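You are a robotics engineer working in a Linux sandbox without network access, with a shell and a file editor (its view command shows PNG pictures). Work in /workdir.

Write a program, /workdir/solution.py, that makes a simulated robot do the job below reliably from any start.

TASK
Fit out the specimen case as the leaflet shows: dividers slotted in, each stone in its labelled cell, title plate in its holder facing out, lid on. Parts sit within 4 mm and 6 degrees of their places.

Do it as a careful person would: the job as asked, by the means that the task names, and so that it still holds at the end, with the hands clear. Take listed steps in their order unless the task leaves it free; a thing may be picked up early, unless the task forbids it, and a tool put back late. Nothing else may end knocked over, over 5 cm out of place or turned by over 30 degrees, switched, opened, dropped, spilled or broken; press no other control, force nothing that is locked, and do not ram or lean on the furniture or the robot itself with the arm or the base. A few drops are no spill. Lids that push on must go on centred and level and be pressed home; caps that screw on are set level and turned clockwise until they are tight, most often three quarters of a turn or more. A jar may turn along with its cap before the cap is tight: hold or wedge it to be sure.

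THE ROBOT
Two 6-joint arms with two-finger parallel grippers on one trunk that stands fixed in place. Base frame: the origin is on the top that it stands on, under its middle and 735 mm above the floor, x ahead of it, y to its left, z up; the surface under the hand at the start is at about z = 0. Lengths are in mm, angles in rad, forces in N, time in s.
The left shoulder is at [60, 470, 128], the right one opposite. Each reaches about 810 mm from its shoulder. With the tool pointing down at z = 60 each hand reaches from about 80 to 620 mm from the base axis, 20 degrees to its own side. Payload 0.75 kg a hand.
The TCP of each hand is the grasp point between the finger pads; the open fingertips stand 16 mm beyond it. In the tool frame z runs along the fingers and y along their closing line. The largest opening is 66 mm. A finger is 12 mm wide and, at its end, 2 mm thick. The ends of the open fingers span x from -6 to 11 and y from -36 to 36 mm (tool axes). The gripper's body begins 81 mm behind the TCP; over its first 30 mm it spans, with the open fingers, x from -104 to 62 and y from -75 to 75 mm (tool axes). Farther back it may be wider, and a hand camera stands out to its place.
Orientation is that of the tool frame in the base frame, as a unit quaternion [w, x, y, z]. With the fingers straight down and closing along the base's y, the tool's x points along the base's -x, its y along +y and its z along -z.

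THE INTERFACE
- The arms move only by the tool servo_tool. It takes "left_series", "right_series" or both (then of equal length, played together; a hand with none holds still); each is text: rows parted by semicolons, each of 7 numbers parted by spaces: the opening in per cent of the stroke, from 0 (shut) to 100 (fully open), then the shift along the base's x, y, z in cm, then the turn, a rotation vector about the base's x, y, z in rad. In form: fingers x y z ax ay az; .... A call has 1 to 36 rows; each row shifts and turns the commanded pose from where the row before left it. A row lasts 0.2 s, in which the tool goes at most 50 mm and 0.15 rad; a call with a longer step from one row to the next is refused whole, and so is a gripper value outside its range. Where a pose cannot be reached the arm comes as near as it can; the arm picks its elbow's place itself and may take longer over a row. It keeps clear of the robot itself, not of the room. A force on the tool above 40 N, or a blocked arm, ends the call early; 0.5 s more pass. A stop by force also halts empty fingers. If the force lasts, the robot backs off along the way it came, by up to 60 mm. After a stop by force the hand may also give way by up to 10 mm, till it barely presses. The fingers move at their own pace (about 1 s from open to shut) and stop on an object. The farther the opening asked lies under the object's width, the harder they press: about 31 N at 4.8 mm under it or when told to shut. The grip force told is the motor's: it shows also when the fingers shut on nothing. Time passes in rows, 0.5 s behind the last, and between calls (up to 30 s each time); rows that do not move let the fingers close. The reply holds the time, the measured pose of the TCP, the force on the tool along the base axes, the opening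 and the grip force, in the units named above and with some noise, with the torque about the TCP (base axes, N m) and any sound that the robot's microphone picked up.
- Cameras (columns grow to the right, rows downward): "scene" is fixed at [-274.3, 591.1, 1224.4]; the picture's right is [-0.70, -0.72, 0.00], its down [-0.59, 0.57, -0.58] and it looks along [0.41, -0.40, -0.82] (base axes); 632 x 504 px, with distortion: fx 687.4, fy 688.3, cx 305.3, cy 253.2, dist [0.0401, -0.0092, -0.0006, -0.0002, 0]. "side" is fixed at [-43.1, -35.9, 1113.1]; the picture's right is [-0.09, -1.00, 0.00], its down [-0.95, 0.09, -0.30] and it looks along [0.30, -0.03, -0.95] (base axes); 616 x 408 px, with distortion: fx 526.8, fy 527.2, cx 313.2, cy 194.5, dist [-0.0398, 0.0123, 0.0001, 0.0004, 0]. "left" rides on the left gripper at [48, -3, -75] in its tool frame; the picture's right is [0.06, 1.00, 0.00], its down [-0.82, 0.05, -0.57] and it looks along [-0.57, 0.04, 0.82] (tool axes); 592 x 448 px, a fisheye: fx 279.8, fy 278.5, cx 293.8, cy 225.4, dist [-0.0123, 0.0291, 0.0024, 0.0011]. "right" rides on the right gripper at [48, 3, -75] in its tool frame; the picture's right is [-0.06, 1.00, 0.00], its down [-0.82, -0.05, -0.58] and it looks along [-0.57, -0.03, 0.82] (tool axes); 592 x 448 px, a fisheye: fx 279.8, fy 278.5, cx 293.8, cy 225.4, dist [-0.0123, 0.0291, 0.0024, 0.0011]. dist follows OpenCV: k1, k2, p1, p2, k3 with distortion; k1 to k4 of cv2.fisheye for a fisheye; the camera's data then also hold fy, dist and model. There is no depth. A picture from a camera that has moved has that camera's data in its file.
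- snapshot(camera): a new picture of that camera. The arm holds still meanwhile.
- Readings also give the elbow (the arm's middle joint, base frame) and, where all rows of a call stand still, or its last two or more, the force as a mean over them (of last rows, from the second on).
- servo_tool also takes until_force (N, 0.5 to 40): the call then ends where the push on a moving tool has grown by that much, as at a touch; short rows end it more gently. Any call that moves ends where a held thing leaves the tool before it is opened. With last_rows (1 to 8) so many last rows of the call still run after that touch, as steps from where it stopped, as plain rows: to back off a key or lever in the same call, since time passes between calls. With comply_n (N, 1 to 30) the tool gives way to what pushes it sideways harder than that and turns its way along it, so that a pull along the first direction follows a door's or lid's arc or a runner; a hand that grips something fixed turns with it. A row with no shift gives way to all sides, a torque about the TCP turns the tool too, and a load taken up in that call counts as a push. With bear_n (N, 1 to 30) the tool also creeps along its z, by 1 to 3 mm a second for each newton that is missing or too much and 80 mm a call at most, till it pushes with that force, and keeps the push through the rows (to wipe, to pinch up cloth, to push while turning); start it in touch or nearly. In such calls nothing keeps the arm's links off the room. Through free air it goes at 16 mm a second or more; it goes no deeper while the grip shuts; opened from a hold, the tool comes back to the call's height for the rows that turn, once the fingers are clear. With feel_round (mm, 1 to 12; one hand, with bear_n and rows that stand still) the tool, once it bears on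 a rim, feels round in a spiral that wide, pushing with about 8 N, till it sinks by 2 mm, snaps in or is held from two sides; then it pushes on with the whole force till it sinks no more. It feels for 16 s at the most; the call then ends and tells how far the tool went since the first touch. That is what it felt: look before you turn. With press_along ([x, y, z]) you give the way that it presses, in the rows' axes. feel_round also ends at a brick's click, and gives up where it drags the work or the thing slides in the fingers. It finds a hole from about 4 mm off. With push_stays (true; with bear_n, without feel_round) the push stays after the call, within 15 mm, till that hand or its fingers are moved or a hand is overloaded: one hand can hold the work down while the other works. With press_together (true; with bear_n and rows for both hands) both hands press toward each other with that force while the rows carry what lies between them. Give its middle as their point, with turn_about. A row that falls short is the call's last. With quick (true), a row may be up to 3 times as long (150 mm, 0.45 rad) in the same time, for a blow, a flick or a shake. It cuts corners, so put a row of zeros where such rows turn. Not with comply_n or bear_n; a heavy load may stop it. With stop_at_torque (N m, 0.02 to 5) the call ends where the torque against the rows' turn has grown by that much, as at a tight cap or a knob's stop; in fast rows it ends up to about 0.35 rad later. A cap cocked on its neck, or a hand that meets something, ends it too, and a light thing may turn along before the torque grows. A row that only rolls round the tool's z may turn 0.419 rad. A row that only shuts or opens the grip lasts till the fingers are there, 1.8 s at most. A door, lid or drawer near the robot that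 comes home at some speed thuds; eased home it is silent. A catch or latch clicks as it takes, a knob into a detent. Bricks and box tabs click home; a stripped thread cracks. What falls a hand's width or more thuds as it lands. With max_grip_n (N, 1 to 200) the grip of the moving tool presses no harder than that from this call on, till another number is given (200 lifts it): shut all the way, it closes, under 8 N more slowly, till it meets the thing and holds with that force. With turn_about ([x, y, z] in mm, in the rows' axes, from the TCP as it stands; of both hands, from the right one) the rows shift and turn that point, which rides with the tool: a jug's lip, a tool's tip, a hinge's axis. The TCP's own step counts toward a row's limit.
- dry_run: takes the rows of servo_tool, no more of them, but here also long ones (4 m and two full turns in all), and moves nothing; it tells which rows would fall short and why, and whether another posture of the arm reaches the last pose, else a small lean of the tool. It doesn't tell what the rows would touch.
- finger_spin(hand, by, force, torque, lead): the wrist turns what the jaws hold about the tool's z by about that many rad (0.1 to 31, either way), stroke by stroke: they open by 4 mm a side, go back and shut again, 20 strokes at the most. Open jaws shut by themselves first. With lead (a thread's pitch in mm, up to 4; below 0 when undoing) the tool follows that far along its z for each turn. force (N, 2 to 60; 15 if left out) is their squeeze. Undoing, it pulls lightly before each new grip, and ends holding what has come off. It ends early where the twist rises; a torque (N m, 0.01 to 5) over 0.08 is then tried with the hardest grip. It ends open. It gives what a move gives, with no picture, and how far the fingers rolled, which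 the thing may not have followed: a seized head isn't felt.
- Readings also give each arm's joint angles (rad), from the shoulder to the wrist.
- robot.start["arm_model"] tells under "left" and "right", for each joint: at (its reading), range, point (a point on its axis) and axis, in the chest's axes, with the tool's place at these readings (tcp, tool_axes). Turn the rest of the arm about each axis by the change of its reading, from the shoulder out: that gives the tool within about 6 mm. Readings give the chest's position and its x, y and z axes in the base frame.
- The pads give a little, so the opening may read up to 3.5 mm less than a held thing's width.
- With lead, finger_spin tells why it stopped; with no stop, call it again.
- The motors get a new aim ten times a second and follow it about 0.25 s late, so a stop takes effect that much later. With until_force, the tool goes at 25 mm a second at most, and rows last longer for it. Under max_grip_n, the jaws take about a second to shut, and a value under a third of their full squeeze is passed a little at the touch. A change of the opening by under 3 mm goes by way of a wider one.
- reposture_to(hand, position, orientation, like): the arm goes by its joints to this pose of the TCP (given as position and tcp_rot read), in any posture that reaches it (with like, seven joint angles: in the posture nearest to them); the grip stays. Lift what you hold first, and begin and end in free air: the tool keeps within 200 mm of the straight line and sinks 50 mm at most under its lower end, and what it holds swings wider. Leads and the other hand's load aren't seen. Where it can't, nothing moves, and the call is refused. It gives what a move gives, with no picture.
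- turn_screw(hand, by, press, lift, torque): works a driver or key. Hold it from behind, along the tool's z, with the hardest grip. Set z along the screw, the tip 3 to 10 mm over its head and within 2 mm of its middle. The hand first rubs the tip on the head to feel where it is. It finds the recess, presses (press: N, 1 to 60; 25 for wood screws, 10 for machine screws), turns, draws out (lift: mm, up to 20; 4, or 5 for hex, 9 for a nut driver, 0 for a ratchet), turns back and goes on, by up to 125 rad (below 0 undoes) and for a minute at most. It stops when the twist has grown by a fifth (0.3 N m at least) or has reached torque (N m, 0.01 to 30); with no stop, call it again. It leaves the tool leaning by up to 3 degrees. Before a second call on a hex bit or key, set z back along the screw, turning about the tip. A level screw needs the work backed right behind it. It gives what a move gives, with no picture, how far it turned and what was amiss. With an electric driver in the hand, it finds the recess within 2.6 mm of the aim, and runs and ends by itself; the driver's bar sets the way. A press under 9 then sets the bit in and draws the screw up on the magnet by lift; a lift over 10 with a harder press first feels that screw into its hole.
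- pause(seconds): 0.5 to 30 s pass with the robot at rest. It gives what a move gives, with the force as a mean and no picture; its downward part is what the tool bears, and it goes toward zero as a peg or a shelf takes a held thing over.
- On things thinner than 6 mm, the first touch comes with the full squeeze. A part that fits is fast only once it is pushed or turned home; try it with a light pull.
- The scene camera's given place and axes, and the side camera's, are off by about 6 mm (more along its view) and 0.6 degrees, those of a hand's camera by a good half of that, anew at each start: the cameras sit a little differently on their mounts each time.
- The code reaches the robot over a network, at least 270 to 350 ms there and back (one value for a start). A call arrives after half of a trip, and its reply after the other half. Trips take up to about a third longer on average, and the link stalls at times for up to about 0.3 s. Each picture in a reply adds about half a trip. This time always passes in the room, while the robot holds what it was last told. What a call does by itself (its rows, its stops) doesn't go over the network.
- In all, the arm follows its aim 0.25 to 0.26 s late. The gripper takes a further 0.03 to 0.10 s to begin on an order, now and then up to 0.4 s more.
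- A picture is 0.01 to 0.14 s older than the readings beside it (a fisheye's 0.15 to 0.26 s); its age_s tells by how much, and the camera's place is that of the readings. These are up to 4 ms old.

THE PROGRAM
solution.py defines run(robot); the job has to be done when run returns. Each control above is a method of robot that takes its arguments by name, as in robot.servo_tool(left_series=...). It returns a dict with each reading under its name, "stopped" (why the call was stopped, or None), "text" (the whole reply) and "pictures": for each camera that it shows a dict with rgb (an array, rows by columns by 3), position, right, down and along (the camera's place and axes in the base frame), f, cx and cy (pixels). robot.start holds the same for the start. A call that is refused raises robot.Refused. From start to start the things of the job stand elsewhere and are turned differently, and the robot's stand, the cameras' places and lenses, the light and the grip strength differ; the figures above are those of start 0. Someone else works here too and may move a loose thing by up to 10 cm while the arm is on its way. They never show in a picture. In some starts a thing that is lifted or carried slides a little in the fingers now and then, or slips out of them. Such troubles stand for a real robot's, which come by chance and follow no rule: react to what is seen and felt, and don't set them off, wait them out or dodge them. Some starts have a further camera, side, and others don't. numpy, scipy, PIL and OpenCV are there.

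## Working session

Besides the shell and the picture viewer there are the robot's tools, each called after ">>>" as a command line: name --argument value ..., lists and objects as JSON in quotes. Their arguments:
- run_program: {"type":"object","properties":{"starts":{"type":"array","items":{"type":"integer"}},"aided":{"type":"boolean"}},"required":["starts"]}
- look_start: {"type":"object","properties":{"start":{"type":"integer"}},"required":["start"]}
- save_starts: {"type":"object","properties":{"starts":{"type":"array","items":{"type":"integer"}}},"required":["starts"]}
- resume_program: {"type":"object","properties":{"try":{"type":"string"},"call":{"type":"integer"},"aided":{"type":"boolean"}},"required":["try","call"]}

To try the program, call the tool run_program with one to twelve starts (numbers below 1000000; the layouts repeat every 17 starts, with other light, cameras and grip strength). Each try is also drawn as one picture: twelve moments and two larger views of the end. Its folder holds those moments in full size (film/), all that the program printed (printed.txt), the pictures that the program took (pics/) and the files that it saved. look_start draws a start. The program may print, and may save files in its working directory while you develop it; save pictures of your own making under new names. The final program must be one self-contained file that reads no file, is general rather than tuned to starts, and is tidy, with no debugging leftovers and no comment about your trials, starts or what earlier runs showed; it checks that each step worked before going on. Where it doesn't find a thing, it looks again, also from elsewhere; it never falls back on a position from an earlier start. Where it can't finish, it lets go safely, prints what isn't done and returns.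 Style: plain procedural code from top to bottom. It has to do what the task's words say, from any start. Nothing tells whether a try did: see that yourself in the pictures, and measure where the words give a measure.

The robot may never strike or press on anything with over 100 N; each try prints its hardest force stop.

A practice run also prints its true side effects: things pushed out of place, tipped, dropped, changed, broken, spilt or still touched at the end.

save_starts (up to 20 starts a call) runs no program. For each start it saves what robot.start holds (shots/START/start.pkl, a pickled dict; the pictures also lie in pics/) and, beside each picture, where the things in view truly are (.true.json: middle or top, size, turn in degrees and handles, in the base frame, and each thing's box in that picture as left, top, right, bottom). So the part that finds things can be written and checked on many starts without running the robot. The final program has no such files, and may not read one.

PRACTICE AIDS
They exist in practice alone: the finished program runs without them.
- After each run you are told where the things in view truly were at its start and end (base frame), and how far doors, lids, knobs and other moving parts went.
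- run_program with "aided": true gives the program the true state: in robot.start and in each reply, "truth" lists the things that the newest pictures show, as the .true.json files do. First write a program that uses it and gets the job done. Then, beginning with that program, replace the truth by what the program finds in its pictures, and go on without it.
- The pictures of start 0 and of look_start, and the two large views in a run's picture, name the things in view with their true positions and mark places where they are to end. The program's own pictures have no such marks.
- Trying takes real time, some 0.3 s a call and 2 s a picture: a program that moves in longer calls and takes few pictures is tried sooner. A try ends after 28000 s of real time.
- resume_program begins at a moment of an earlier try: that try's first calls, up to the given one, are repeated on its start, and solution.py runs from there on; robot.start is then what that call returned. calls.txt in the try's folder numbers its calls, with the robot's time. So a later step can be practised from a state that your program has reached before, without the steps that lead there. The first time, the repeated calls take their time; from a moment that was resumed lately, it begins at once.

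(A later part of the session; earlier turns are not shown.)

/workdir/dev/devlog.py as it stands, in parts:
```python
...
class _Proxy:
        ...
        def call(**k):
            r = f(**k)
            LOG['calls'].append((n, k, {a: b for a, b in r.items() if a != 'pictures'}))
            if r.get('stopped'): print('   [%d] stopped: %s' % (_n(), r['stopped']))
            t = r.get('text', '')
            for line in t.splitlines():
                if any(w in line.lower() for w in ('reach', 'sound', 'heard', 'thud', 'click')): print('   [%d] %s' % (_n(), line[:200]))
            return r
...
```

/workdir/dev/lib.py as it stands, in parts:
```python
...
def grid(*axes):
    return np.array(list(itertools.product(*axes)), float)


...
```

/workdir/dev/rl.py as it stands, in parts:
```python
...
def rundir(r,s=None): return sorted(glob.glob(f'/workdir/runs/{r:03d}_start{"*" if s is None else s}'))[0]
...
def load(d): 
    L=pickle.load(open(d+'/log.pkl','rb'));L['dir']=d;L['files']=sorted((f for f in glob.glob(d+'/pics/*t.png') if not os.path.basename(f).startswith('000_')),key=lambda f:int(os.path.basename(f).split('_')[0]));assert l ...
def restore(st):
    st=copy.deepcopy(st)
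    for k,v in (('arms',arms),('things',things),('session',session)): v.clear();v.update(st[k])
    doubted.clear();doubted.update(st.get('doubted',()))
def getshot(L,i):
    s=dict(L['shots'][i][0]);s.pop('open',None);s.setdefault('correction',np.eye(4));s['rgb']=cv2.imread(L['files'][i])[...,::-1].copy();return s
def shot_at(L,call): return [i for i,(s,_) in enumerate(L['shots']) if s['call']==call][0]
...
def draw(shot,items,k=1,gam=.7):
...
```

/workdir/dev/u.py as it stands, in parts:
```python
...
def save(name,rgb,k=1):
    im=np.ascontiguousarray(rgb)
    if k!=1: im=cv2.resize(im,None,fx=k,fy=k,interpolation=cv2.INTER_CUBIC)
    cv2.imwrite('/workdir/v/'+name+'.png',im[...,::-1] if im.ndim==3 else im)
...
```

```bash
cd /workdir/runs/011_start10; cat diag.txt | cut -c1-150
```

```text
  78 calibration [10, 10] 0.1387239319966648
  78   find mat 0.73 [380.  46.   9.] 0
  78   find leaflet 0.8 [577.  45.   1.] 3
  78   find lid 0.78 [436. 341.  19.] 0
  78   find first long divider 0.81 [250. 341.  23.] -90
  78   find second long divider 0.76 [305. 341.  24.] -90
  78   find first short divider 0.76 [ 480. -251.   21.] 90
  78   find second short divider 0.72 [ 439. -252.   22.] -90
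  78   find third short divider 0.67 [ 519. -252.   21.] 90
  78   find title plate 0.72 [244. -33.  25.] -90
  86   amethyst 0.6 next 8.0/11.3 [ 117. -279.   14.]
  86   pyrite 2.8 next 6.5/4.0 [ 184. -341.   12.]
  86   malachite 0.5 next 8.0/13.9 [189.  60.  10.]
  86   quartz crystal 0.5 next 6.6/4.7 [ 148. -105.   10.]
  86   jasper 0.3 next 8.0/13.7 [ 258. -451.   12.]
  86   ammonite 0.0 next 8.0/9.5 [150. -41.   8.]
  86   sodalite 1.4 next 8.0/11.9 [ 376. -212.   22.]
  86   sulphur 1.2 next 4.0/6.5 [ 366. -144.   22.]
  86   obsidian 0.4 next 7.5/7.2 [ 250. -234.   20.]
  86   rose quartz 0.8 next 6.0/6.7 [ 353. -469.   13.]
  86   sea urchin 0.2 next 4.7/6.4 [ 627. -232.   11.]
  86   carnelian 1.2 next 8.0/9.1 [ 659. -285.   10.]
  86 == [86] explored  (cpu 32)
  86   options [(2.0, 'left', False)]
  88   confirm first long divider 0.88 [-0.4  2.1  0.6  0.2  0.4 -0. ]
  91   grip left first long divider 4 3.6
  95   confirm case 0.89 [-0.   0.1  0.4  0.2  0.3 -0. ]
  95   held by left seen by left 0.78 [ 0.  -0.3  0.   0.  -0.  -0.2]
  98   aligned 0.66 [-0.6  0.6  0.2 -0.1 -0.2  0.1]
  98   held by left seen by right 0.74 [ 1.7  0.  -1.6  0.   0.   0. ]
 104   at 44 [ 0.1  0.4 42.9 -0.   0.1  0.1]
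 105   at 24 [-0.1  0.5 26.   0.1 -0.2  0. ]
 106   aligned 0.69 [-0.6  0.5  0.  -0.1 -0.2  0.2]
 106   held by left seen by right 0.67 [-0.4 -0.   0.5 -0.  -0.5  0. ]
 106   ends [25.2 27.8]
 107   at 0 [-0.1 -0.6  0.   0.1 -0.   0. ]
 108   aligned 0.7 [-0.7  0.4 -0.  -0.1 -0.3  0.3]
 108   held by left seen by right 0.75 [-0.4 -0.   0.1 -0.   0.3  0. ]
 108   ends [ 0.5 -0.2]
 111   aligned 0.7 [-0.5  0.3  0.  -0.1 -0.3  0.2]
 111   seat 0.75 [ 0.1 -0.7 -0.3  0.2 -1.7  0.3]
 111 == [111] first long divider  (cpu 33)
 111   options [(1.5, 'left', False)]
 113   confirm second long divider 0.87 [ 0.5 -1.2  1.2 -0.1 -0.7 -0. ]
 116   grip left second long divider 4 3.2
 120   confirm case 0.87 [ 0.1 -0.  -0.6 -0.1 -0.1  0.1]
 120   held by left seen by left 0.8 [-0.   0.3  0.  -0.   0.  -0.2]
 122   aligned 0.63 [-0.2 -0.2  0.7 -0.1 -0.5  0. ]
 122   held by left seen by right 0.65 [-2.3 -0.  -1.9  0.   0.2  0. ]
 128   at 44 [ 0.5  0.7 44.5  0.2 -0.   0. ]
 129   at 24 [ 2.7 -1.1 36.2 -0.8 -0.7  0. ]
 130   aligned 0.66 [-0.8  0.5 -0.  -0.1 -0.4  0.1]
 130   held by left seen by right 0.71 [-0.1 -0.   0.1  0.  -0.4 -0. ]
 130   ends [33.6 39. ]
 130 second long divider: the second long divider does not go into its slots
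 134   confirm case 0.88 [ 0.1 -0.1  0.1 -0.1 -0.  -0. ]
 134   held by left seen by left 0.77 [-0.  -0.   0.  -0.   0.  -0.1]
 136   aligned 0.65 [-1.1  0.2 -0.2 -0.1 -0.4 -0. ]
 136   held by left seen by right 0.6 [ 0.4 -0.   0.4  0.   0.1 -0. ]
 142   at 44 [ 0.3 -0.8 44.4 -0.  -0.1 -0.2]
 143   at 24 [ 0.1 -0.5 30.3 -0.4 -0.5 -0. ]
 144   aligned 0.69 [-0.2 -0.2  0.2 -0.1 -0.5  0. ]
 144   held by left seen by right 0.74 [-0.1  0.  -0.6  0.  -3.9  0. ]
 144   ends [20.3 39.3]
 144 second long divider: the second long divider does not go into its slots
 148   confirm case 0.87 [ 0.1 -0.1  0.2  0.1 -0.1 -0. ]
 148   held by left seen by left 0.76 [-0.  0.  0. -0.  0. -0.]
 150   aligned 0.63 [-0.7  0.5 -0.2 -0.1 -0.4  0. ]
 150   held by left seen by right 0.73 [-0.  -0.   0.   0.   0.6 -0. ]
 156   at 44 [-0.2  0.2 42.2 -0.1  0.  -0.2]
 157   at 24 [ 0.4  0.4 28.1  0.2 -0.   0. ]
 158   aligned 0.66 [-0.8  0.2  0.1 -0.2 -0.3 -0.1]
 158   held by left seen by right 0.72 [ 0.2 -0.   0.1  0.   0.   0. ]
 158   ends [28.6 27.7]
 158 second long divider: the second long divider does not go into its slots
 162   confirm case 0.87 [-0.2  0.2 -0.1  0.  -0.  -0.1]
 162   held by left seen by left 0.79 [-0.   0.   0.  -0.   0.  -0.1]
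 164   aligned 0.64 [-0.5 -0.2 -0.4 -0.2 -0.4  0.1]
 164   held by left seen by right 0.68 [ 0.1 -0.  -0.1  0.   0.2 -0. ]
 170   at 44 [-0.6  0.9 42.8  0.1  0.2 -0. ]
 171   at 24 [ 0.4 -0.8 23.1 -0.1  0.1 -0.2]
 172   aligned 0.68 [-0.5  0.   0.2 -0.2 -0.4  0.1]
 172   held by left seen by right 0.75 [-0.4  0.  -0.2  0.   0.2  0. ]
 172   ends [23.1 22.7]
 173   at 0 [ 0.1  0.7  0.3  0.  -0.1  0. ]
 174   aligned 0.64 [-0.4 -0.1  0.1 -0.2 -0.4  0.1]
 174   held by left seen by right 0.73 [-0.1  0.  -0.3  0.  -0.1  0. ]
 174   ends [-0.3  0.3]
 177   aligned 0.67 [-0.8  0.3  0.2 -0.2 -0.3  0.1]
 177   seat 0.73 [ 0.3  0.3 -0.5 -0.1 -1.7  0.2]
 177 == [177] second long divider  (cpu 38)
 177   options [(8.9, 'right', True)]
 179   confirm first short divider 0.84 [-0.6 -0.4  1.1 -0.1  0.1 -0.1]
 186   grip right first short divider 4 3.2
 191   held by right seen by left 0.76 [ 0.1  1.   1.4  0.1 -0.  -0.2]
 194   grip left first short divider 4 3.2
 198   confirm case 0.73 [ 0.2  0.1 -0.2  0.  -0.1  0.2]
 198   held by left seen by left 0.73 [-0.   0.2 -0.   0.   0.   0.1]
 200   aligned 0.74 [-0.5 -0.4  0.9 -0.2  0.2 -0.1]
 200   held by left seen by right 0.61 [-0.2 -0.  -3.1 -0.  -0.4 -0. ]
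 202   at 44 [ 0.3 -0.5 43.8 -0.1 -0.4 -0. ]
 203   at 24 [-0.5 -0.4 25.7 -0.1 -0.  -0.1]
 204   aligned 0.68 [-0.3 -0.4  0.9 -0.3  0.1 -0.2]
 204   held by left seen by right 0.68 [-0.2  0.   4.2 -0.   3.4  0. ]
 204   ends [35.7 24.1]
 204 first short divider: the first short divider does not go into its slots
 208   confirm case 0.72 [ 0.1  0.1  0.   0.  -0.1  0. ]
 208   held by left seen by left 0.75 [ 0.  -0.1  0.   0.  -0.   0. ]
 210   aligned 0.75 [-0.6 -0.6  1.  -0.3  0.3 -0.2]
 210   held by left seen by right 0.62 [ 0.4 -0.   0.2  0.   0.3  0. ]
 216   at 44 [ 0.5 -1.2 44.6 -0.1 -0.2 -0.3]
 217   at 24 [ 0.1 -0.3 21.9  0.1 -0.1  0. ]
 218   aligned 0.67 [-0.2 -0.4  0.8 -0.3  0.2 -0.3]
 218   held by left seen by right 0.67 [ 0.1  0.   4.  -0.   4.   0. ]
 218   ends [32.7 19.1]
 218 first short divider: the first short divider does not go into its slots
 222   confirm case 0.71 [-0.3 -0.3  0.2 -0.   0.2 -0.1]
 222   held by left seen by left 0.77 [ 0.   0.1  0.   0.   0.  -0.1]
 224   aligned 0.71 [-0.3 -0.4  0.8  0.   0.2 -0.1]
 224   held by left seen by right 0.61 [-0.3 -0.   0.5  0.  -0.2 -0. ]
 230   at 44 [ 0.7 -0.2 44.4 -0.1 -0.2  0.1]
 231   at 24 [-0.5 -0.9 21.1  0.1  0.1 -0.3]
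 232   aligned 0.64 [-0.2 -0.7  0.7 -0.3  0.1 -0. ]
 232   held by left seen by right 0.67 [-0.1  0.   5.8 -0.   5.1  0. ]
 232   ends [35.3 18.4]
 232 first short divider: the first short divider does not go into its slots
 236   confirm case 0.74 [-0.6  0.8 -0.6  0.3  0.2  0. ]
 236   held by left seen by left 0.74 [ 0.  0.  0.  0.  0. -0.]
 238   aligned 0.74 [ 0.4 -1.8  1.2 -0.3  0.  -0. ]
 238   held by left seen by right 0.62 [ 0.2 -0.  -0.1  0.   0.  -0. ]
 242   at 44 [-0.5  0.2 43.9  0.  -0.1 -0.2]
 243   at 24 [-0.  -0.8 22.1  0.1  0.3  0.1]
 244   aligned 0.73 [ 0.6 -1.   1.5 -0.3  0.   0. ]
 244   held by left seen by right 0.72 [ 0.1 -0.   0.1 -0.  -0.2  0. ]
 244   ends [21.4 22.9]
 245   at 0 [ 0.7 -0.5  0.2 -0.1  0.3  0.3]
 246   aligned 0.68 [ 0.6 -1.3  1.4 -0.3  0.  -0. ]
 246   held by left seen by right 0.77 [ 0.2 -0.   1.1 -0.   0.7  0. ]
 246   ends [2.  0.7]
 249   aligned 0.7 [ 0.5 -1.2  1.4 -0.3  0.  -0. ]
 249   seat 0.73 [ 0.2  0.5 -0.3  0.6  0.  -0. ]
 249 == [249] first short divider  (cpu 41)
 249   options [(3.3, 'right', False)]
 251   confirm second short divider 0.84 [ 0.1 -0.9  0.8 -0.1 -0.1 -0.2]
 255   grip right second short divider 4 3.2
 259   confirm case 0.73 [ 0.7 -1.1  0.5 -0.3 -0.2  0.2]
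 259   held by right seen by right 0.54 [-0.   0.1 -0.   0.  -0.  -0.6]
 261   aligned 0.68 [ 0.4 -0.8  0.2 -0.1  0.  -0.2]
 261   held by right seen by left 0.73 [ 0.2  0.  -0.7  0.  -0.1  0. ]
 267   at 44 [ 0.6 -0.9 44.7 -0.   0.   0.1]
 268   at 24 [-0.2  0.4 29.4  0.3 -0.1 -0.1]
 269   aligned 0.7 [ 0.1 -0.6  0.2 -0.   0.1 -0.2]
 269   held by right seen by left 0.68 [-0.2  0.   0.1  0.   0.2 -0. ]
 269   ends [30. 29.]
 269 second short divider: the second short divider does not go into its slots
 273   confirm case 0.81 [ 0.1  0.3  0.2 -0.  -0.1 -0.1]
 273   held by right seen by right 0.59 [-0.   0.1 -0.   0.   0.  -0.2]
 275   aligned 0.72 [-0.3 -1.   0.2 -0.1  0.2 -0.1]
 275   held by right seen by left 0.71 [-0.1  0.   0.1  0.   0.2  0. ]
 281   at 44 [ 1.   1.5 46.8  0.4 -0.3  0.1]
 282   at 24 [-0.3 -0.4 18.8 -0.2  0.1  0.2]
 283   aligned 0.61 [-0.  -0.5 -0.2  0.1  0.1 -0. ]
 283   held by right seen by left 0.63 [ 0.5  0.   0.1  0.   2.7 -0. ]
 283   ends [23.2 14.5]
 284   at 0 [-0.  -0.3  0.1 -0.3  0.2 -0.1]
 285   aligned 0.59 [-0.1 -0.9  0.2 -0.1  0.1 -0.1]
 285   held by right seen by left 0.65 [-0.1  0.  -0.6  0.   0.1 -0. ]
 285   ends [-0.8 -0.3]
 288   aligned 0.62 [-0.  -0.9  0.2 -0.1  0.2 -0.1]
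 288   seat 0.76 [ 0.1 -0.4 -0.8 -1.1 -0.2 -0. ]
 288 == [288] second short divider  (cpu 43)
 288   options [(2.0, 'right', False)]
 290   confirm third short divider 0.82 [-0.5  1.   0.7  0.   0.3  0.2]
 293   grip right third short divider 4 3.2
 296   confirm case 0.78 [ 0.   0.3  0.3  0.3  0.2 -0.1]
 296   held by right seen by right 0.67 [ 0.   0.2  0.  -0.   0.  -0.1]
 298   aligned 0.6 [-1.4 -0.5 -0.2 -0.4  0.1 -0.2]
 298   held by right seen by left 0.72 [-1.6  0.  -1.1 -0.  -0.8  0. ]
 304   at 44 [-1.   0.4 42.6  0.  -0.1  0. ]
 305   at 24 [-0.  -0.4 26.8  0.3  0.1  0. ]
 306   aligned 0.71 [-0.5 -0.8 -0.4 -0.2  0.  -0.1]
 306   held by right seen by left 0.8 [ 0.3 -0.   0.4  0.  -0.7 -0. ]
 306   ends [25.9 28.6]
 306 third short divider: the third short divider does not go into its slots
 310   confirm case 0.78 [ 0.1 -0.6 -0.4 -0.1 -0.   0. ]
 310   held by right seen by right 0.68 [ 0.  0.  0. -0.  0.  0.]
 312   aligned 0.67 [-0.6 -0.4  0.1 -0.4 -0.  -0.1]
 312   held by right seen by left 0.65 [ 0.2  0.  -0.4  0.   0.1  0. ]
 318   at 44 [-0.2  0.8 42.1 -0.   0.1  0. ]
 319   at 24 [-0.2  0.5 26.2  0.2 -0.1  0.1]
 320   aligned 0.77 [-0.5 -0.6  0.1 -0.1  0.  -0.1]
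 320   held by right seen by left 0.78 [-0.3  0.   0.2  0.   0.1  0. ]
 320   ends [26.9 26. ]
 321   at 0 [-0.   0.3  0.8  0.3 -0.1  0.2]
 322   aligned 0.67 [-0.5 -0.5  0.1 -0.2  0.  -0.1]
 322   held by right seen by left 0.76 [-0.2  0.  -0.4  0.  -0.   0. ]
 322   ends [0.6 0.3]
 325   aligned 0.67 [-0.6 -0.2 -0.1 -0.1 -0.  -0.1]
 325   seat 0.77 [ 0.2 -0.3 -0.6 -1.  -0.   0. ]
 325 == [325] third short divider  (cpu 44)
 325   options [(8.9, 'right', True)]
 327   confirm amethyst 1.3
 327   options [(8.9, 'right', True)]
 329   grip right amethyst 30.5 28.6
 334   options [(3.5, 'left', False)]
 337   confirm amethyst 1.6
 337   options [(2.9, 'left', False)]
 343   grip left amethyst 29.5 28.2
 346   confirm case 0.77 [-1.4  0.3  0.3 -0.2 -0.  -0.1]
 351   at [-0.4  0.   2.2  0.1  0.1 -0.1] 1.0
 354   confirm case 0.74 [ 1.3 -0.5 -0.3 -0.1 -0.3  0.1]
 354   seat (np.float64(7.9), np.float64(1.04), array([-3.3, -1.6,  0. ]))
 354 == [354] amethyst  (cpu 47)
 354   options [(9.1, 'right', True)]
 356   confirm pyrite 2.3
 356   options [(9.0, 'right', True)]
 359   grip right pyrite 27.0 22.3
 364   options [(2.5, 'left', False)]
 367   confirm pyrite 1.9
 367   options [(2.3, 'left', False)]
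 369   grip left pyrite 26.0 22.3
 372   confirm case 0.82 [ 0.2 -0.4  0.   0.2  0.  -0. ]
 377   at [ 0.1 -1.2  2.4 -0.3 -0.2 -0.1] 1.0
 380   confirm case 0.79 [-0.3  0.5  0.6  0.1  0.1  0.1]
 380   seat (np.float64(9.7), np.float64(1.22), array([ 5.2, -9.9,  0. ]))
 380 == [380] pyrite  (cpu 49)
 380   options [(5.2, 'left', False), (6.2, 'right', False), (8.8, 'left', True), (8.9, 'right', True)]
 382   confirm malachite 0.6
 382   options [(5.0, 'left', False), (8.7, 'left', True)]
 385   grip left malachite 29.5 27.7
 388   confirm case 0.86 [-0.2 -0.2 -0.9 -0.1 -0.   0. ]
 395   at [-0.   0.8  4.   0.  -0.1  0.6] 7.0
 398   confirm case 0.86 [-0.  -0.   0.2  0.1  0.  -0. ]
 398   seat (np.float64(4.8), np.float64(1.36), array([  0.3, -10. ,   0. ]))
 398 == [398] malachite  (cpu 50)
 398   options [(12.5, 'left', False), (3.9, 'right', False)]
 400   confirm quartz crystal 0.0
 400   options [(4.0, 'right', False)]
 404   grip right quartz crystal 24.7 21.8
 408   confirm case 0.75 [ 0.1  0.8  0.6 -0.4  0.4 -0.1]
 414   at [ 1.2  0.4 -1.4 -0.1 -0.1 -0. ] 1.0
 417   confirm case 0.75 [ 0.1  0.6 -0.8  0.1  0.   0. ]
 417   seat (np.float64(8.8), np.float64(0.98), array([-1.1, -0.7,  0. ]))
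 417 == [417] quartz crystal  (cpu 52)
 417   options [(8.9, 'right', True)]
 419   confirm jasper 0.4
 419   options [(8.9, 'right', True)]
 421   grip right jasper 28.5 26.2
 426   options [(2.6, 'left', False)]
 429   confirm jasper 0.4
 429   options [(2.7, 'left', False)]
 431   grip left jasper 29.0 26.4
 434   confirm case 0.77 [ 0.  -0.8  0.5  0.1 -0.4 -0.1]
 439   at [-1.2  0.   0.5 -0.1 -0.1 -0.1] 1.0
 442   confirm case 0.77 [-0.   0.  -0.2  0.  -0.1  0.2]
 442   seat (np.float64(7.8), np.float64(1.18), array([ 6.3, -3.5,  0. ]))
 442 == [442] jasper  (cpu 55)
 442   options [(4.2, 'left', False), (10.1, 'right', False)]
 444   confirm ammonite 0.3
 444   options [(4.3, 'left', False)]
 452   grip left ammonite 38.5 36.0
 455   confirm case 0.81 [-0.1 -0.  -0.2  0.2  0.  -0. ]
 460   at [ 0.5  0.2 -0.4  0.1 -0.   0.1] 7.0
 463   confirm case 0.79 [-0.3  0.1  0.2 -0.1  0.1 -0. ]
 463   seat (np.float64(5.8), np.float64(1.27), array([-3. , -4.1,  0. ]))
 463 == [463] ammonite  (cpu 57)
 463   options [(4.5, 'right', False)]
 465   confirm sodalite 0.8
 465   options [(4.1, 'right', False)]
 467   grip right sodalite 29.9 26.9
 471   confirm case 0.71 [ 0.  -0.4 -0.1  0.1  0.1 -0. ]
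 474   at [-0.4  0.4 -0.6 -0.1  0.3  0.1] 1.0
 477   confirm case 0.7 [-0.1  0.1  0.1  0.1  0.   0. ]
 477   seat (np.float64(12.6), np.float64(1.12), array([-4.3, -4.2,  0. ]))
 477 == [477] sodalite  (cpu 58)
 477   options [(3.7, 'right', False)]
 479   confirm sulphur 0.7
 479   options [(3.7, 'right', False)]
 485   grip right sulphur 31.3 29.1
 488   confirm case 0.71 [ 0.4  0.9 -0.1 -0.5  0.   0.1]
 495   at [-0.7  0.9 -1.9 -0.1  0.1  0.1] 4.0
 498   confirm case 0.71 [ 1.3  0.9  0.3  0.2 -0.2 -0.1]
 498   seat (np.float64(10.5), np.float64(1.23), array([ 4. , -6.6,  0. ]))
 498 == [498] sulphur  (cpu 60)
 498   options [(9.0, 'right', True)]
 500   confirm obsidian 0.8
 500   options [(8.9, 'right', True)]
 502   grip right obsidian 25.9 24.8
 507   options [(2.9, 'left', False)]
 510   confirm obsidian 0.8
 510   options [(2.6, 'left', False)]
 517   grip left obsidian 25.3 25.0
 520   confirm case 0.71 [-1.3 -1.3 -0.7  0.3  0.3  0. ]
 525   at [-0.3  0.4  0.7  0.1  0.3 -0.1] 4.0
 528   confirm case 0.73 [-0.  -0.4  0.5 -0.1  0.  -0.1]
 528   seat (np.float64(14.1), np.float64(0.9), array([ 1.1, -0.6,  0. ]))
 528 == [528] obsidian  (cpu 63)
 528   options [(6.2, 'right', False), (8.9, 'right', True)]
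 530   confirm rose quartz 0.6
 530   options [(5.4, 'right', False), (8.8, 'right', True)]
 533   grip right rose quartz 27.5 26.5
 538   confirm case 0.71 [-0.1  0.1  0.  -0.5 -0.1 -0. ]
 545   at [-2.   0.9 -0.3  0.   0.1  0.1] 10.0
 548   confirm case 0.81 [ 0.1  0.  -0.1 -0.   0.1  0.1]
 548   seat (np.float64(6.9), np.float64(1.15), array([-0. , -0.1,  0. ]))
 548 == [548] rose quartz  (cpu 64)
 548   options [(6.1, 'right', False), (9.9, 'right', True)]
 550   confirm sea urchin -0.1
 550   options [(6.2, 'right', False), (9.9, 'right', True)]
 557   grip right sea urchin 36.0 34.7
 560   confirm case 0.75 [ 0.1 -2.3 -0.2  0.1  0.  -0.2]
 565   at [-0.1 -1.1  0.4  0.  -0.1 -0.1] 10.0
 568   confirm case 0.77 [-0.   2.2 -0.1  0.4 -0.   0.3]
 568   seat (np.float64(5.5), np.float64(1.06), array([0. , 0.2, 0. ]))
 568 == [568] sea urchin  (cpu 65)
 568   options [(6.4, 'right', False), (10.0, 'right', True)]
 570   confirm carnelian 2.4
 570   options [(5.9, 'right', False)]
 575   grip right carnelian 26.1 23.6
 578   confirm case 0.78 [ 0.5  0.1  0.4  0.1 -0.  -0.1]
 583   at [-0.4 -2.  -1.3 -0.2  0.3 -0. ] 10.0
 586   confirm case 0.8 [-0.2  0.2  0.2 -0.  -0.1 -0. ]
 586   seat (np.float64(6.5), np.float64(1.28), array([ 1.5, -8.8,  0. ]))
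 586 == [586] carnelian  (cpu 67)
 586   options [(2.7, 'left', False), (3.7, 'right', False)]
 589   confirm title plate 0.71 [ 0.1  0.9 -0.5  0.1 -0.5  0.5]
 591   grip left title plate 4 2.0
 594   confirm case 0.71 [-0.2  0.5 -0.7 -0.3 -0.2  0.1]
 594   held by left seen by left 0.53 [ 3.6  0.6  0.   0.  -0.  -0.3]
 596   aligned 0.83 [ 1.7  0.3 -0.8 -0.2 -0.  -0. ]
 596   held by left seen by right 0.53 [ 0.5  0.   0.4 -0.4 -0.8  0. ]
 602   at 10 [-4.  -1.1  9.9 -0.2  0.1 -0.2]
 606   at 8 [ 1.   0.3  8.5 -0.   0.   0. ]
 609   at 0 [ 1.3 -1.8  5.2 -0.4 -0.2  0.1]
 610   aligned 0.87 [ 1.1 -0.  -1.1 -0.4  0.   0. ]
 610   held by left seen by right 0.57 [-0.1 -0.4 -0.8 -0.4  0.3 -1. ]
 610   seen [ 1.  -1.7  4.3  0.1  0.2 -0.9]
 613   aligned 0.83 [ 1.4  0.6 -0.8 -0.2 -0.   0. ]
 613   seat 0.46 [-0.3 -0.3 -2.6  0.5  0.2  0.3]
 613 == [613] title plate  (cpu 69)
 613   options [(1.4, 'left', False)]
 615   confirm lid 0.77 [-0.4  1.7 -0.8 -0.3 -0.3 -0.1]
 619   grip left lid 18.5 19.2
 622   confirm case 0.75 [-0.2 -0.3  0.5  0.1  0.2 -0.2]
 622   held by left seen by left 0.8 [-0.5  0.5  0.3  0.2 -0.2  0.1]
 626   at 11 [ 0.4 -0.1 11.2 -0.2 -0.1  0.1]
 627   at -3 [-0.2  0.4  0.6 -0.2 -0.2  0.1]
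 630   confirm case 0.64 [-0.1 -0.1 -0.6  0.  -0.   0.1]
 630   seat 0.83 [-0.1 -0.3  0.3 -0.1 -0.7 -0.1]
 630 == [630] lid  (cpu 69)
 632 == [632] end  (cpu 70)
```

View /workdir/runs/011_start10/film.png

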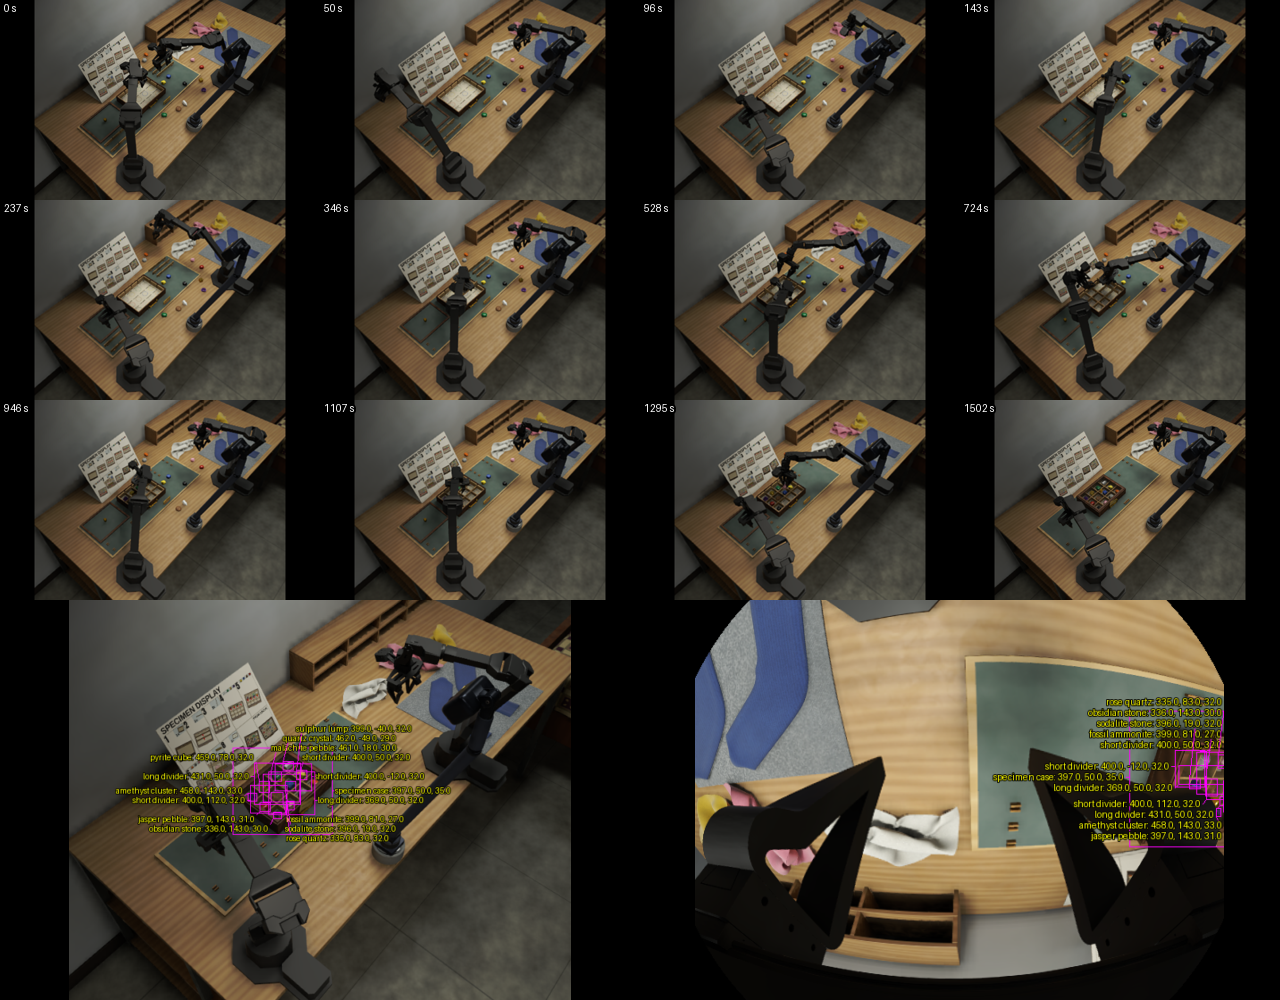

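```bash
cd /workdir/dev; cat > v.py <<'E'
"""v.py run start call[,call..] [crop k]: show pictures"""
from rl import *
import sys
L=load(rundir(int(sys.argv[1]),sys.argv[2]));ims=[]
a=sys.argv[3]
calls=[s['call'] for s,_ in L['shots'] if int(a.split('-')[0])<=s['call']<=int(a.split('-')[1])] if '-' in a else map(int,a.split(','))
k=float(sys.argv[4]) if len(sys.argv)>4 else 1
for c in calls:
    i=shot_at(L,c);restore(L['shots'][i][1]);s=getshot(L,i)
    im=draw(s,[],1,.7)
    if k>1: 
        h,w=int(448/k),int(592/k);x0=294-w//2;y0=max(0,190-h//2);im=cv2.resize(im[y0:y0+h,x0:x0+w],(592,448),interpolation=cv2.INTER_CUBIC)
    if k<1: im=cv2.resize(im,None,fx=k,fy=k,interpolation=cv2.INTER_AREA)
    ims.append(cv2.putText(im,'%d %s'%(c,s['hand']),(5,20),0,.6,(255,0,255),2))
u.save('a',u.grid(ims,min(len(ims),int(3/min(k,1)) if len(ims)!=4 else 2)))
E
python v.py 11 10 589,594,596,607,608,610,613,622,630 1.6; cd ../runs/011_start9; grep -n "" diag.txt | sed -n '/\[[0-9]*\] second short/,$p' | grep -v aligned | cut -d: -f2- | cut -c1-130 | head -120
```

```text
 253 == [253] second short divider  (cpu 45)
 292   find third short divider 0.46 [440. 473.  27.] -1
 292   find third short divider 0.43 [ 225. -563.   12.] -1
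 330   find third short divider 0.49 [328. 489.  18.] 0
 330   find third short divider 0.42 [ 275. -564.   11.] 0
 330 third short divider: the third short divider is nowhere to be seen
 368   find third short divider 0.47 [439. 473.  27.] -1
 368   find third short divider 0.42 [321. 479.   9.] 0
 406   find third short divider 0.55 [435. 472.  27.] -1
 406   find third short divider 0.41 [ 271. -564.   11.] 0
 406 third short divider: the third short divider is nowhere to be seen
 444   find third short divider 0.47 [439. 473.  27.] -1
 444   find third short divider 0.43 [ 696. -495.   13.] 87
 482   find third short divider 0.64 [ 518. -255.   22.] 89
 482   options [(2.0, 'right', False)]
 484   confirm third short divider 0.9 [ 0.5 -1.2  0.7 -0.1 -0.1  0. ]
 490   grip right third short divider 4 2.7
 493   confirm case 0.87 [-1.5  0.4 -0.1  0.1 -0.5 -0.2]
 493   held by right seen by right 0.78 [ 0.   0.2 -0.   0.   0.   0.7]
 495   held by right seen by left 0.79 [ 3.2 -0.  -3.8 -0.  -0.5 -0. ]
 501   at 44 [-0.2 -0.7 45.9 -0.2 -0.1 -0. ]
 502   at 24 [-0.6 -0.2 24.9  0.1  0.  -0.3]
 503   held by right seen by left 0.85 [-0.6 -0.   0.2 -0.  -0.1  0. ]
 503   ends [24.7 25.3]
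 504   at 0 [ 0.7 -0.   2.9  0.1 -0.2 -0.1]
 505   held by right seen by left 0.85 [ 0.  -0.  -0.1 -0.   0.1 -0. ]
 505   ends [3.1 2.4]
 508   seat 0.87 [ 0.3 -0.  -0.2 -0.7  0.1  0. ]
 508 == [508] third short divider  (cpu 76)
 508   options [(7.2, 'left', False)]
 511   confirm amethyst 1.1
 511   options [(4.6, 'left', False)]
 517   grip left amethyst 31.4 28.1
 520   confirm case 0.89 [ 0.3  0.1  0.5 -0.2  0.6  0.1]
 522   at [ 0.1 -0.8 -0.6 -0.1 -0.1 -0.2] 7.0
 525   confirm case 0.87 [-0.3  0.  -0.2  0.   0.2  0. ]
 525   seat (np.float64(10.3), np.float64(1.28), array([-0.2, -0.8,  0. ]))
 525 == [525] amethyst  (cpu 78)
 525   options [(10.6, 'right', True)]
 527   confirm pyrite 5.9
 527   options [(10.3, 'right', True)]
 530   grip right pyrite 29.5 23.0
 535   options [(2.8, 'left', False)]
 538   confirm pyrite 2.3
 538   options [(2.6, 'left', False)]
 540   grip left pyrite 26.1 22.6
 543   confirm case 0.82 [ 0.5  0.4 -0.3 -0.  -0.2 -0.1]
 547   at [ 0.8 -1.1  4.3 -0.4 -0.5 -0.1] 1.0
 550   confirm case 0.82 [-0.3 -0.3  0.2 -0.   0.   0. ]
 550   seat (np.float64(13.9), np.float64(1.09), array([-1.2, -0.9,  0. ]))
 550 == [550] pyrite  (cpu 80)
 550   options [(8.4, 'right', False), (11.2, 'right', True)]
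 552   confirm malachite 2.0
 552   options [(9.6, 'right', False), (12.6, 'right', True)]
 557   grip right malachite 31.0 26.9
 561   confirm case 0.81 [-0.8 -0.7 -1.   0.4 -0.7  0. ]
 568   at [ 1.1  0.2 -2.6 -0.2 -0.1  0.3] 7.0
 571   confirm case 0.83 [ 0.2  0.   0.4  0.1  0.  -0. ]
 571   seat (np.float64(3.2), np.float64(1.17), array([2.2, 2.3, 0. ]))
 571 == [571] malachite  (cpu 81)
 571   options [(5.1, 'right', False)]
 573   confirm quartz crystal 1.0
 573   options [(4.8, 'right', False)]
 576   [576] stopped: stopped in row 3 (right hand): the held thing left the tool; the commanded pose is now the measured one
 576   grip right quartz crystal 24.8 0.0
 577 quartz crystal: the fingers did not close on the quartz crystal
 598   quartz crystal 1.0 next 8.0/0.0 [ 288. -205.   19.]
 598   options [(5.0, 'right', False)]
 600   confirm quartz crystal 2.0
 600   options [(4.6, 'right', False)]
 603   grip right quartz crystal 24.2 21.4
 606   confirm case 0.81 [ 0.9 -0.2  1.9  0.3  0.7  0.1]
 608   at [ 0.4 -0.2 -0.   0.1 -0.2  0. ] 1.0
 611   confirm case 0.83 [-0.   0.  -0.1 -0.1 -0.   0. ]
 611   seat (np.float64(18.2), np.float64(0.73), array([-0.2,  0.5,  0. ]))
 611 == [611] quartz crystal  (cpu 85)
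 611   options [(8.9, 'right', True)]
 613   confirm jasper 0.5
 613   options [(8.9, 'right', True)]
 616   grip right jasper 30.0 24.2
 617   [617] stopped: stopped in row 4 (right hand): the held thing left the tool; the commanded pose is now the measured one
 617 jasper: the jasper has slipped out of the fingers
 638   jasper 0.5 next 8.0/0.0 [ 393. -448.   12.]
 638   options [(8.8, 'right', True)]
 640   confirm jasper 0.9
 640   options [(8.7, 'right', True)]
 644   grip right jasper 27.6 24.2
 645   [645] stopped: stopped in row 4 (right hand): the held thing left the tool; the commanded pose is now the measured one
 645 jasper: the jasper has slipped out of the fingers
 668   jasper 0.6 next 8.0/0.0 [ 395. -446.   12.]
 668   options [(8.8, 'right', True)]
 670   confirm jasper 1.0
 670   options [(8.7, 'right', True)]
 673   grip right jasper 27.5 23.8
 674   [674] stopped: stopped in row 4 (right hand): the held thing left the tool; the commanded pose is now the measured one
 674 jasper: the jasper has slipped out of the fingers
 689   jasper 0.6 next 8.0/0.0 [ 400. -444.   12.]
 689   options [(8.8, 'right', True)]
 691   confirm jasper 0.7
 691   options [(8.7, 'right', True)]
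 693   grip right jasper 27.5 24.2
 694   [694] stopped: stopped in row 4 (right hand): the held thing left the tool; the commanded pose is now the measured one
 694 jasper: the jasper has slipped out of the fingers
 713   jasper 0.6 next 8.0/0.0 [ 405. -444.   12.]
 713   options [(8.8, 'right', True)]
 715   confirm jasper 0.7
 715   options [(8.7, 'right', True)]
 717   grip right jasper 27.5 23.8
 718   [718] stopped: stopped in row 3 (right hand): the held thing left the tool; the commanded pose is now the measured one
 718 jasper: the jasper has slipped out of the fingers
 735   jasper 0.5 next 8.0/0.0 [ 408. -442.   12.]
 735   options [(8.8, 'right', True)]
 737   confirm jasper 0.7
 737   options [(8.7, 'right', True)]
 739   grip right jasper 27.5 24.6
 740   [740] stopped: stopped in row 4 (right hand): the held thing left the tool; the commanded pose is now the measured one
 740 jasper: the jasper has slipped out of the fingers
 740 == [740] jasper  (cpu 96)
 741 == [741] end  (cpu 96)
```

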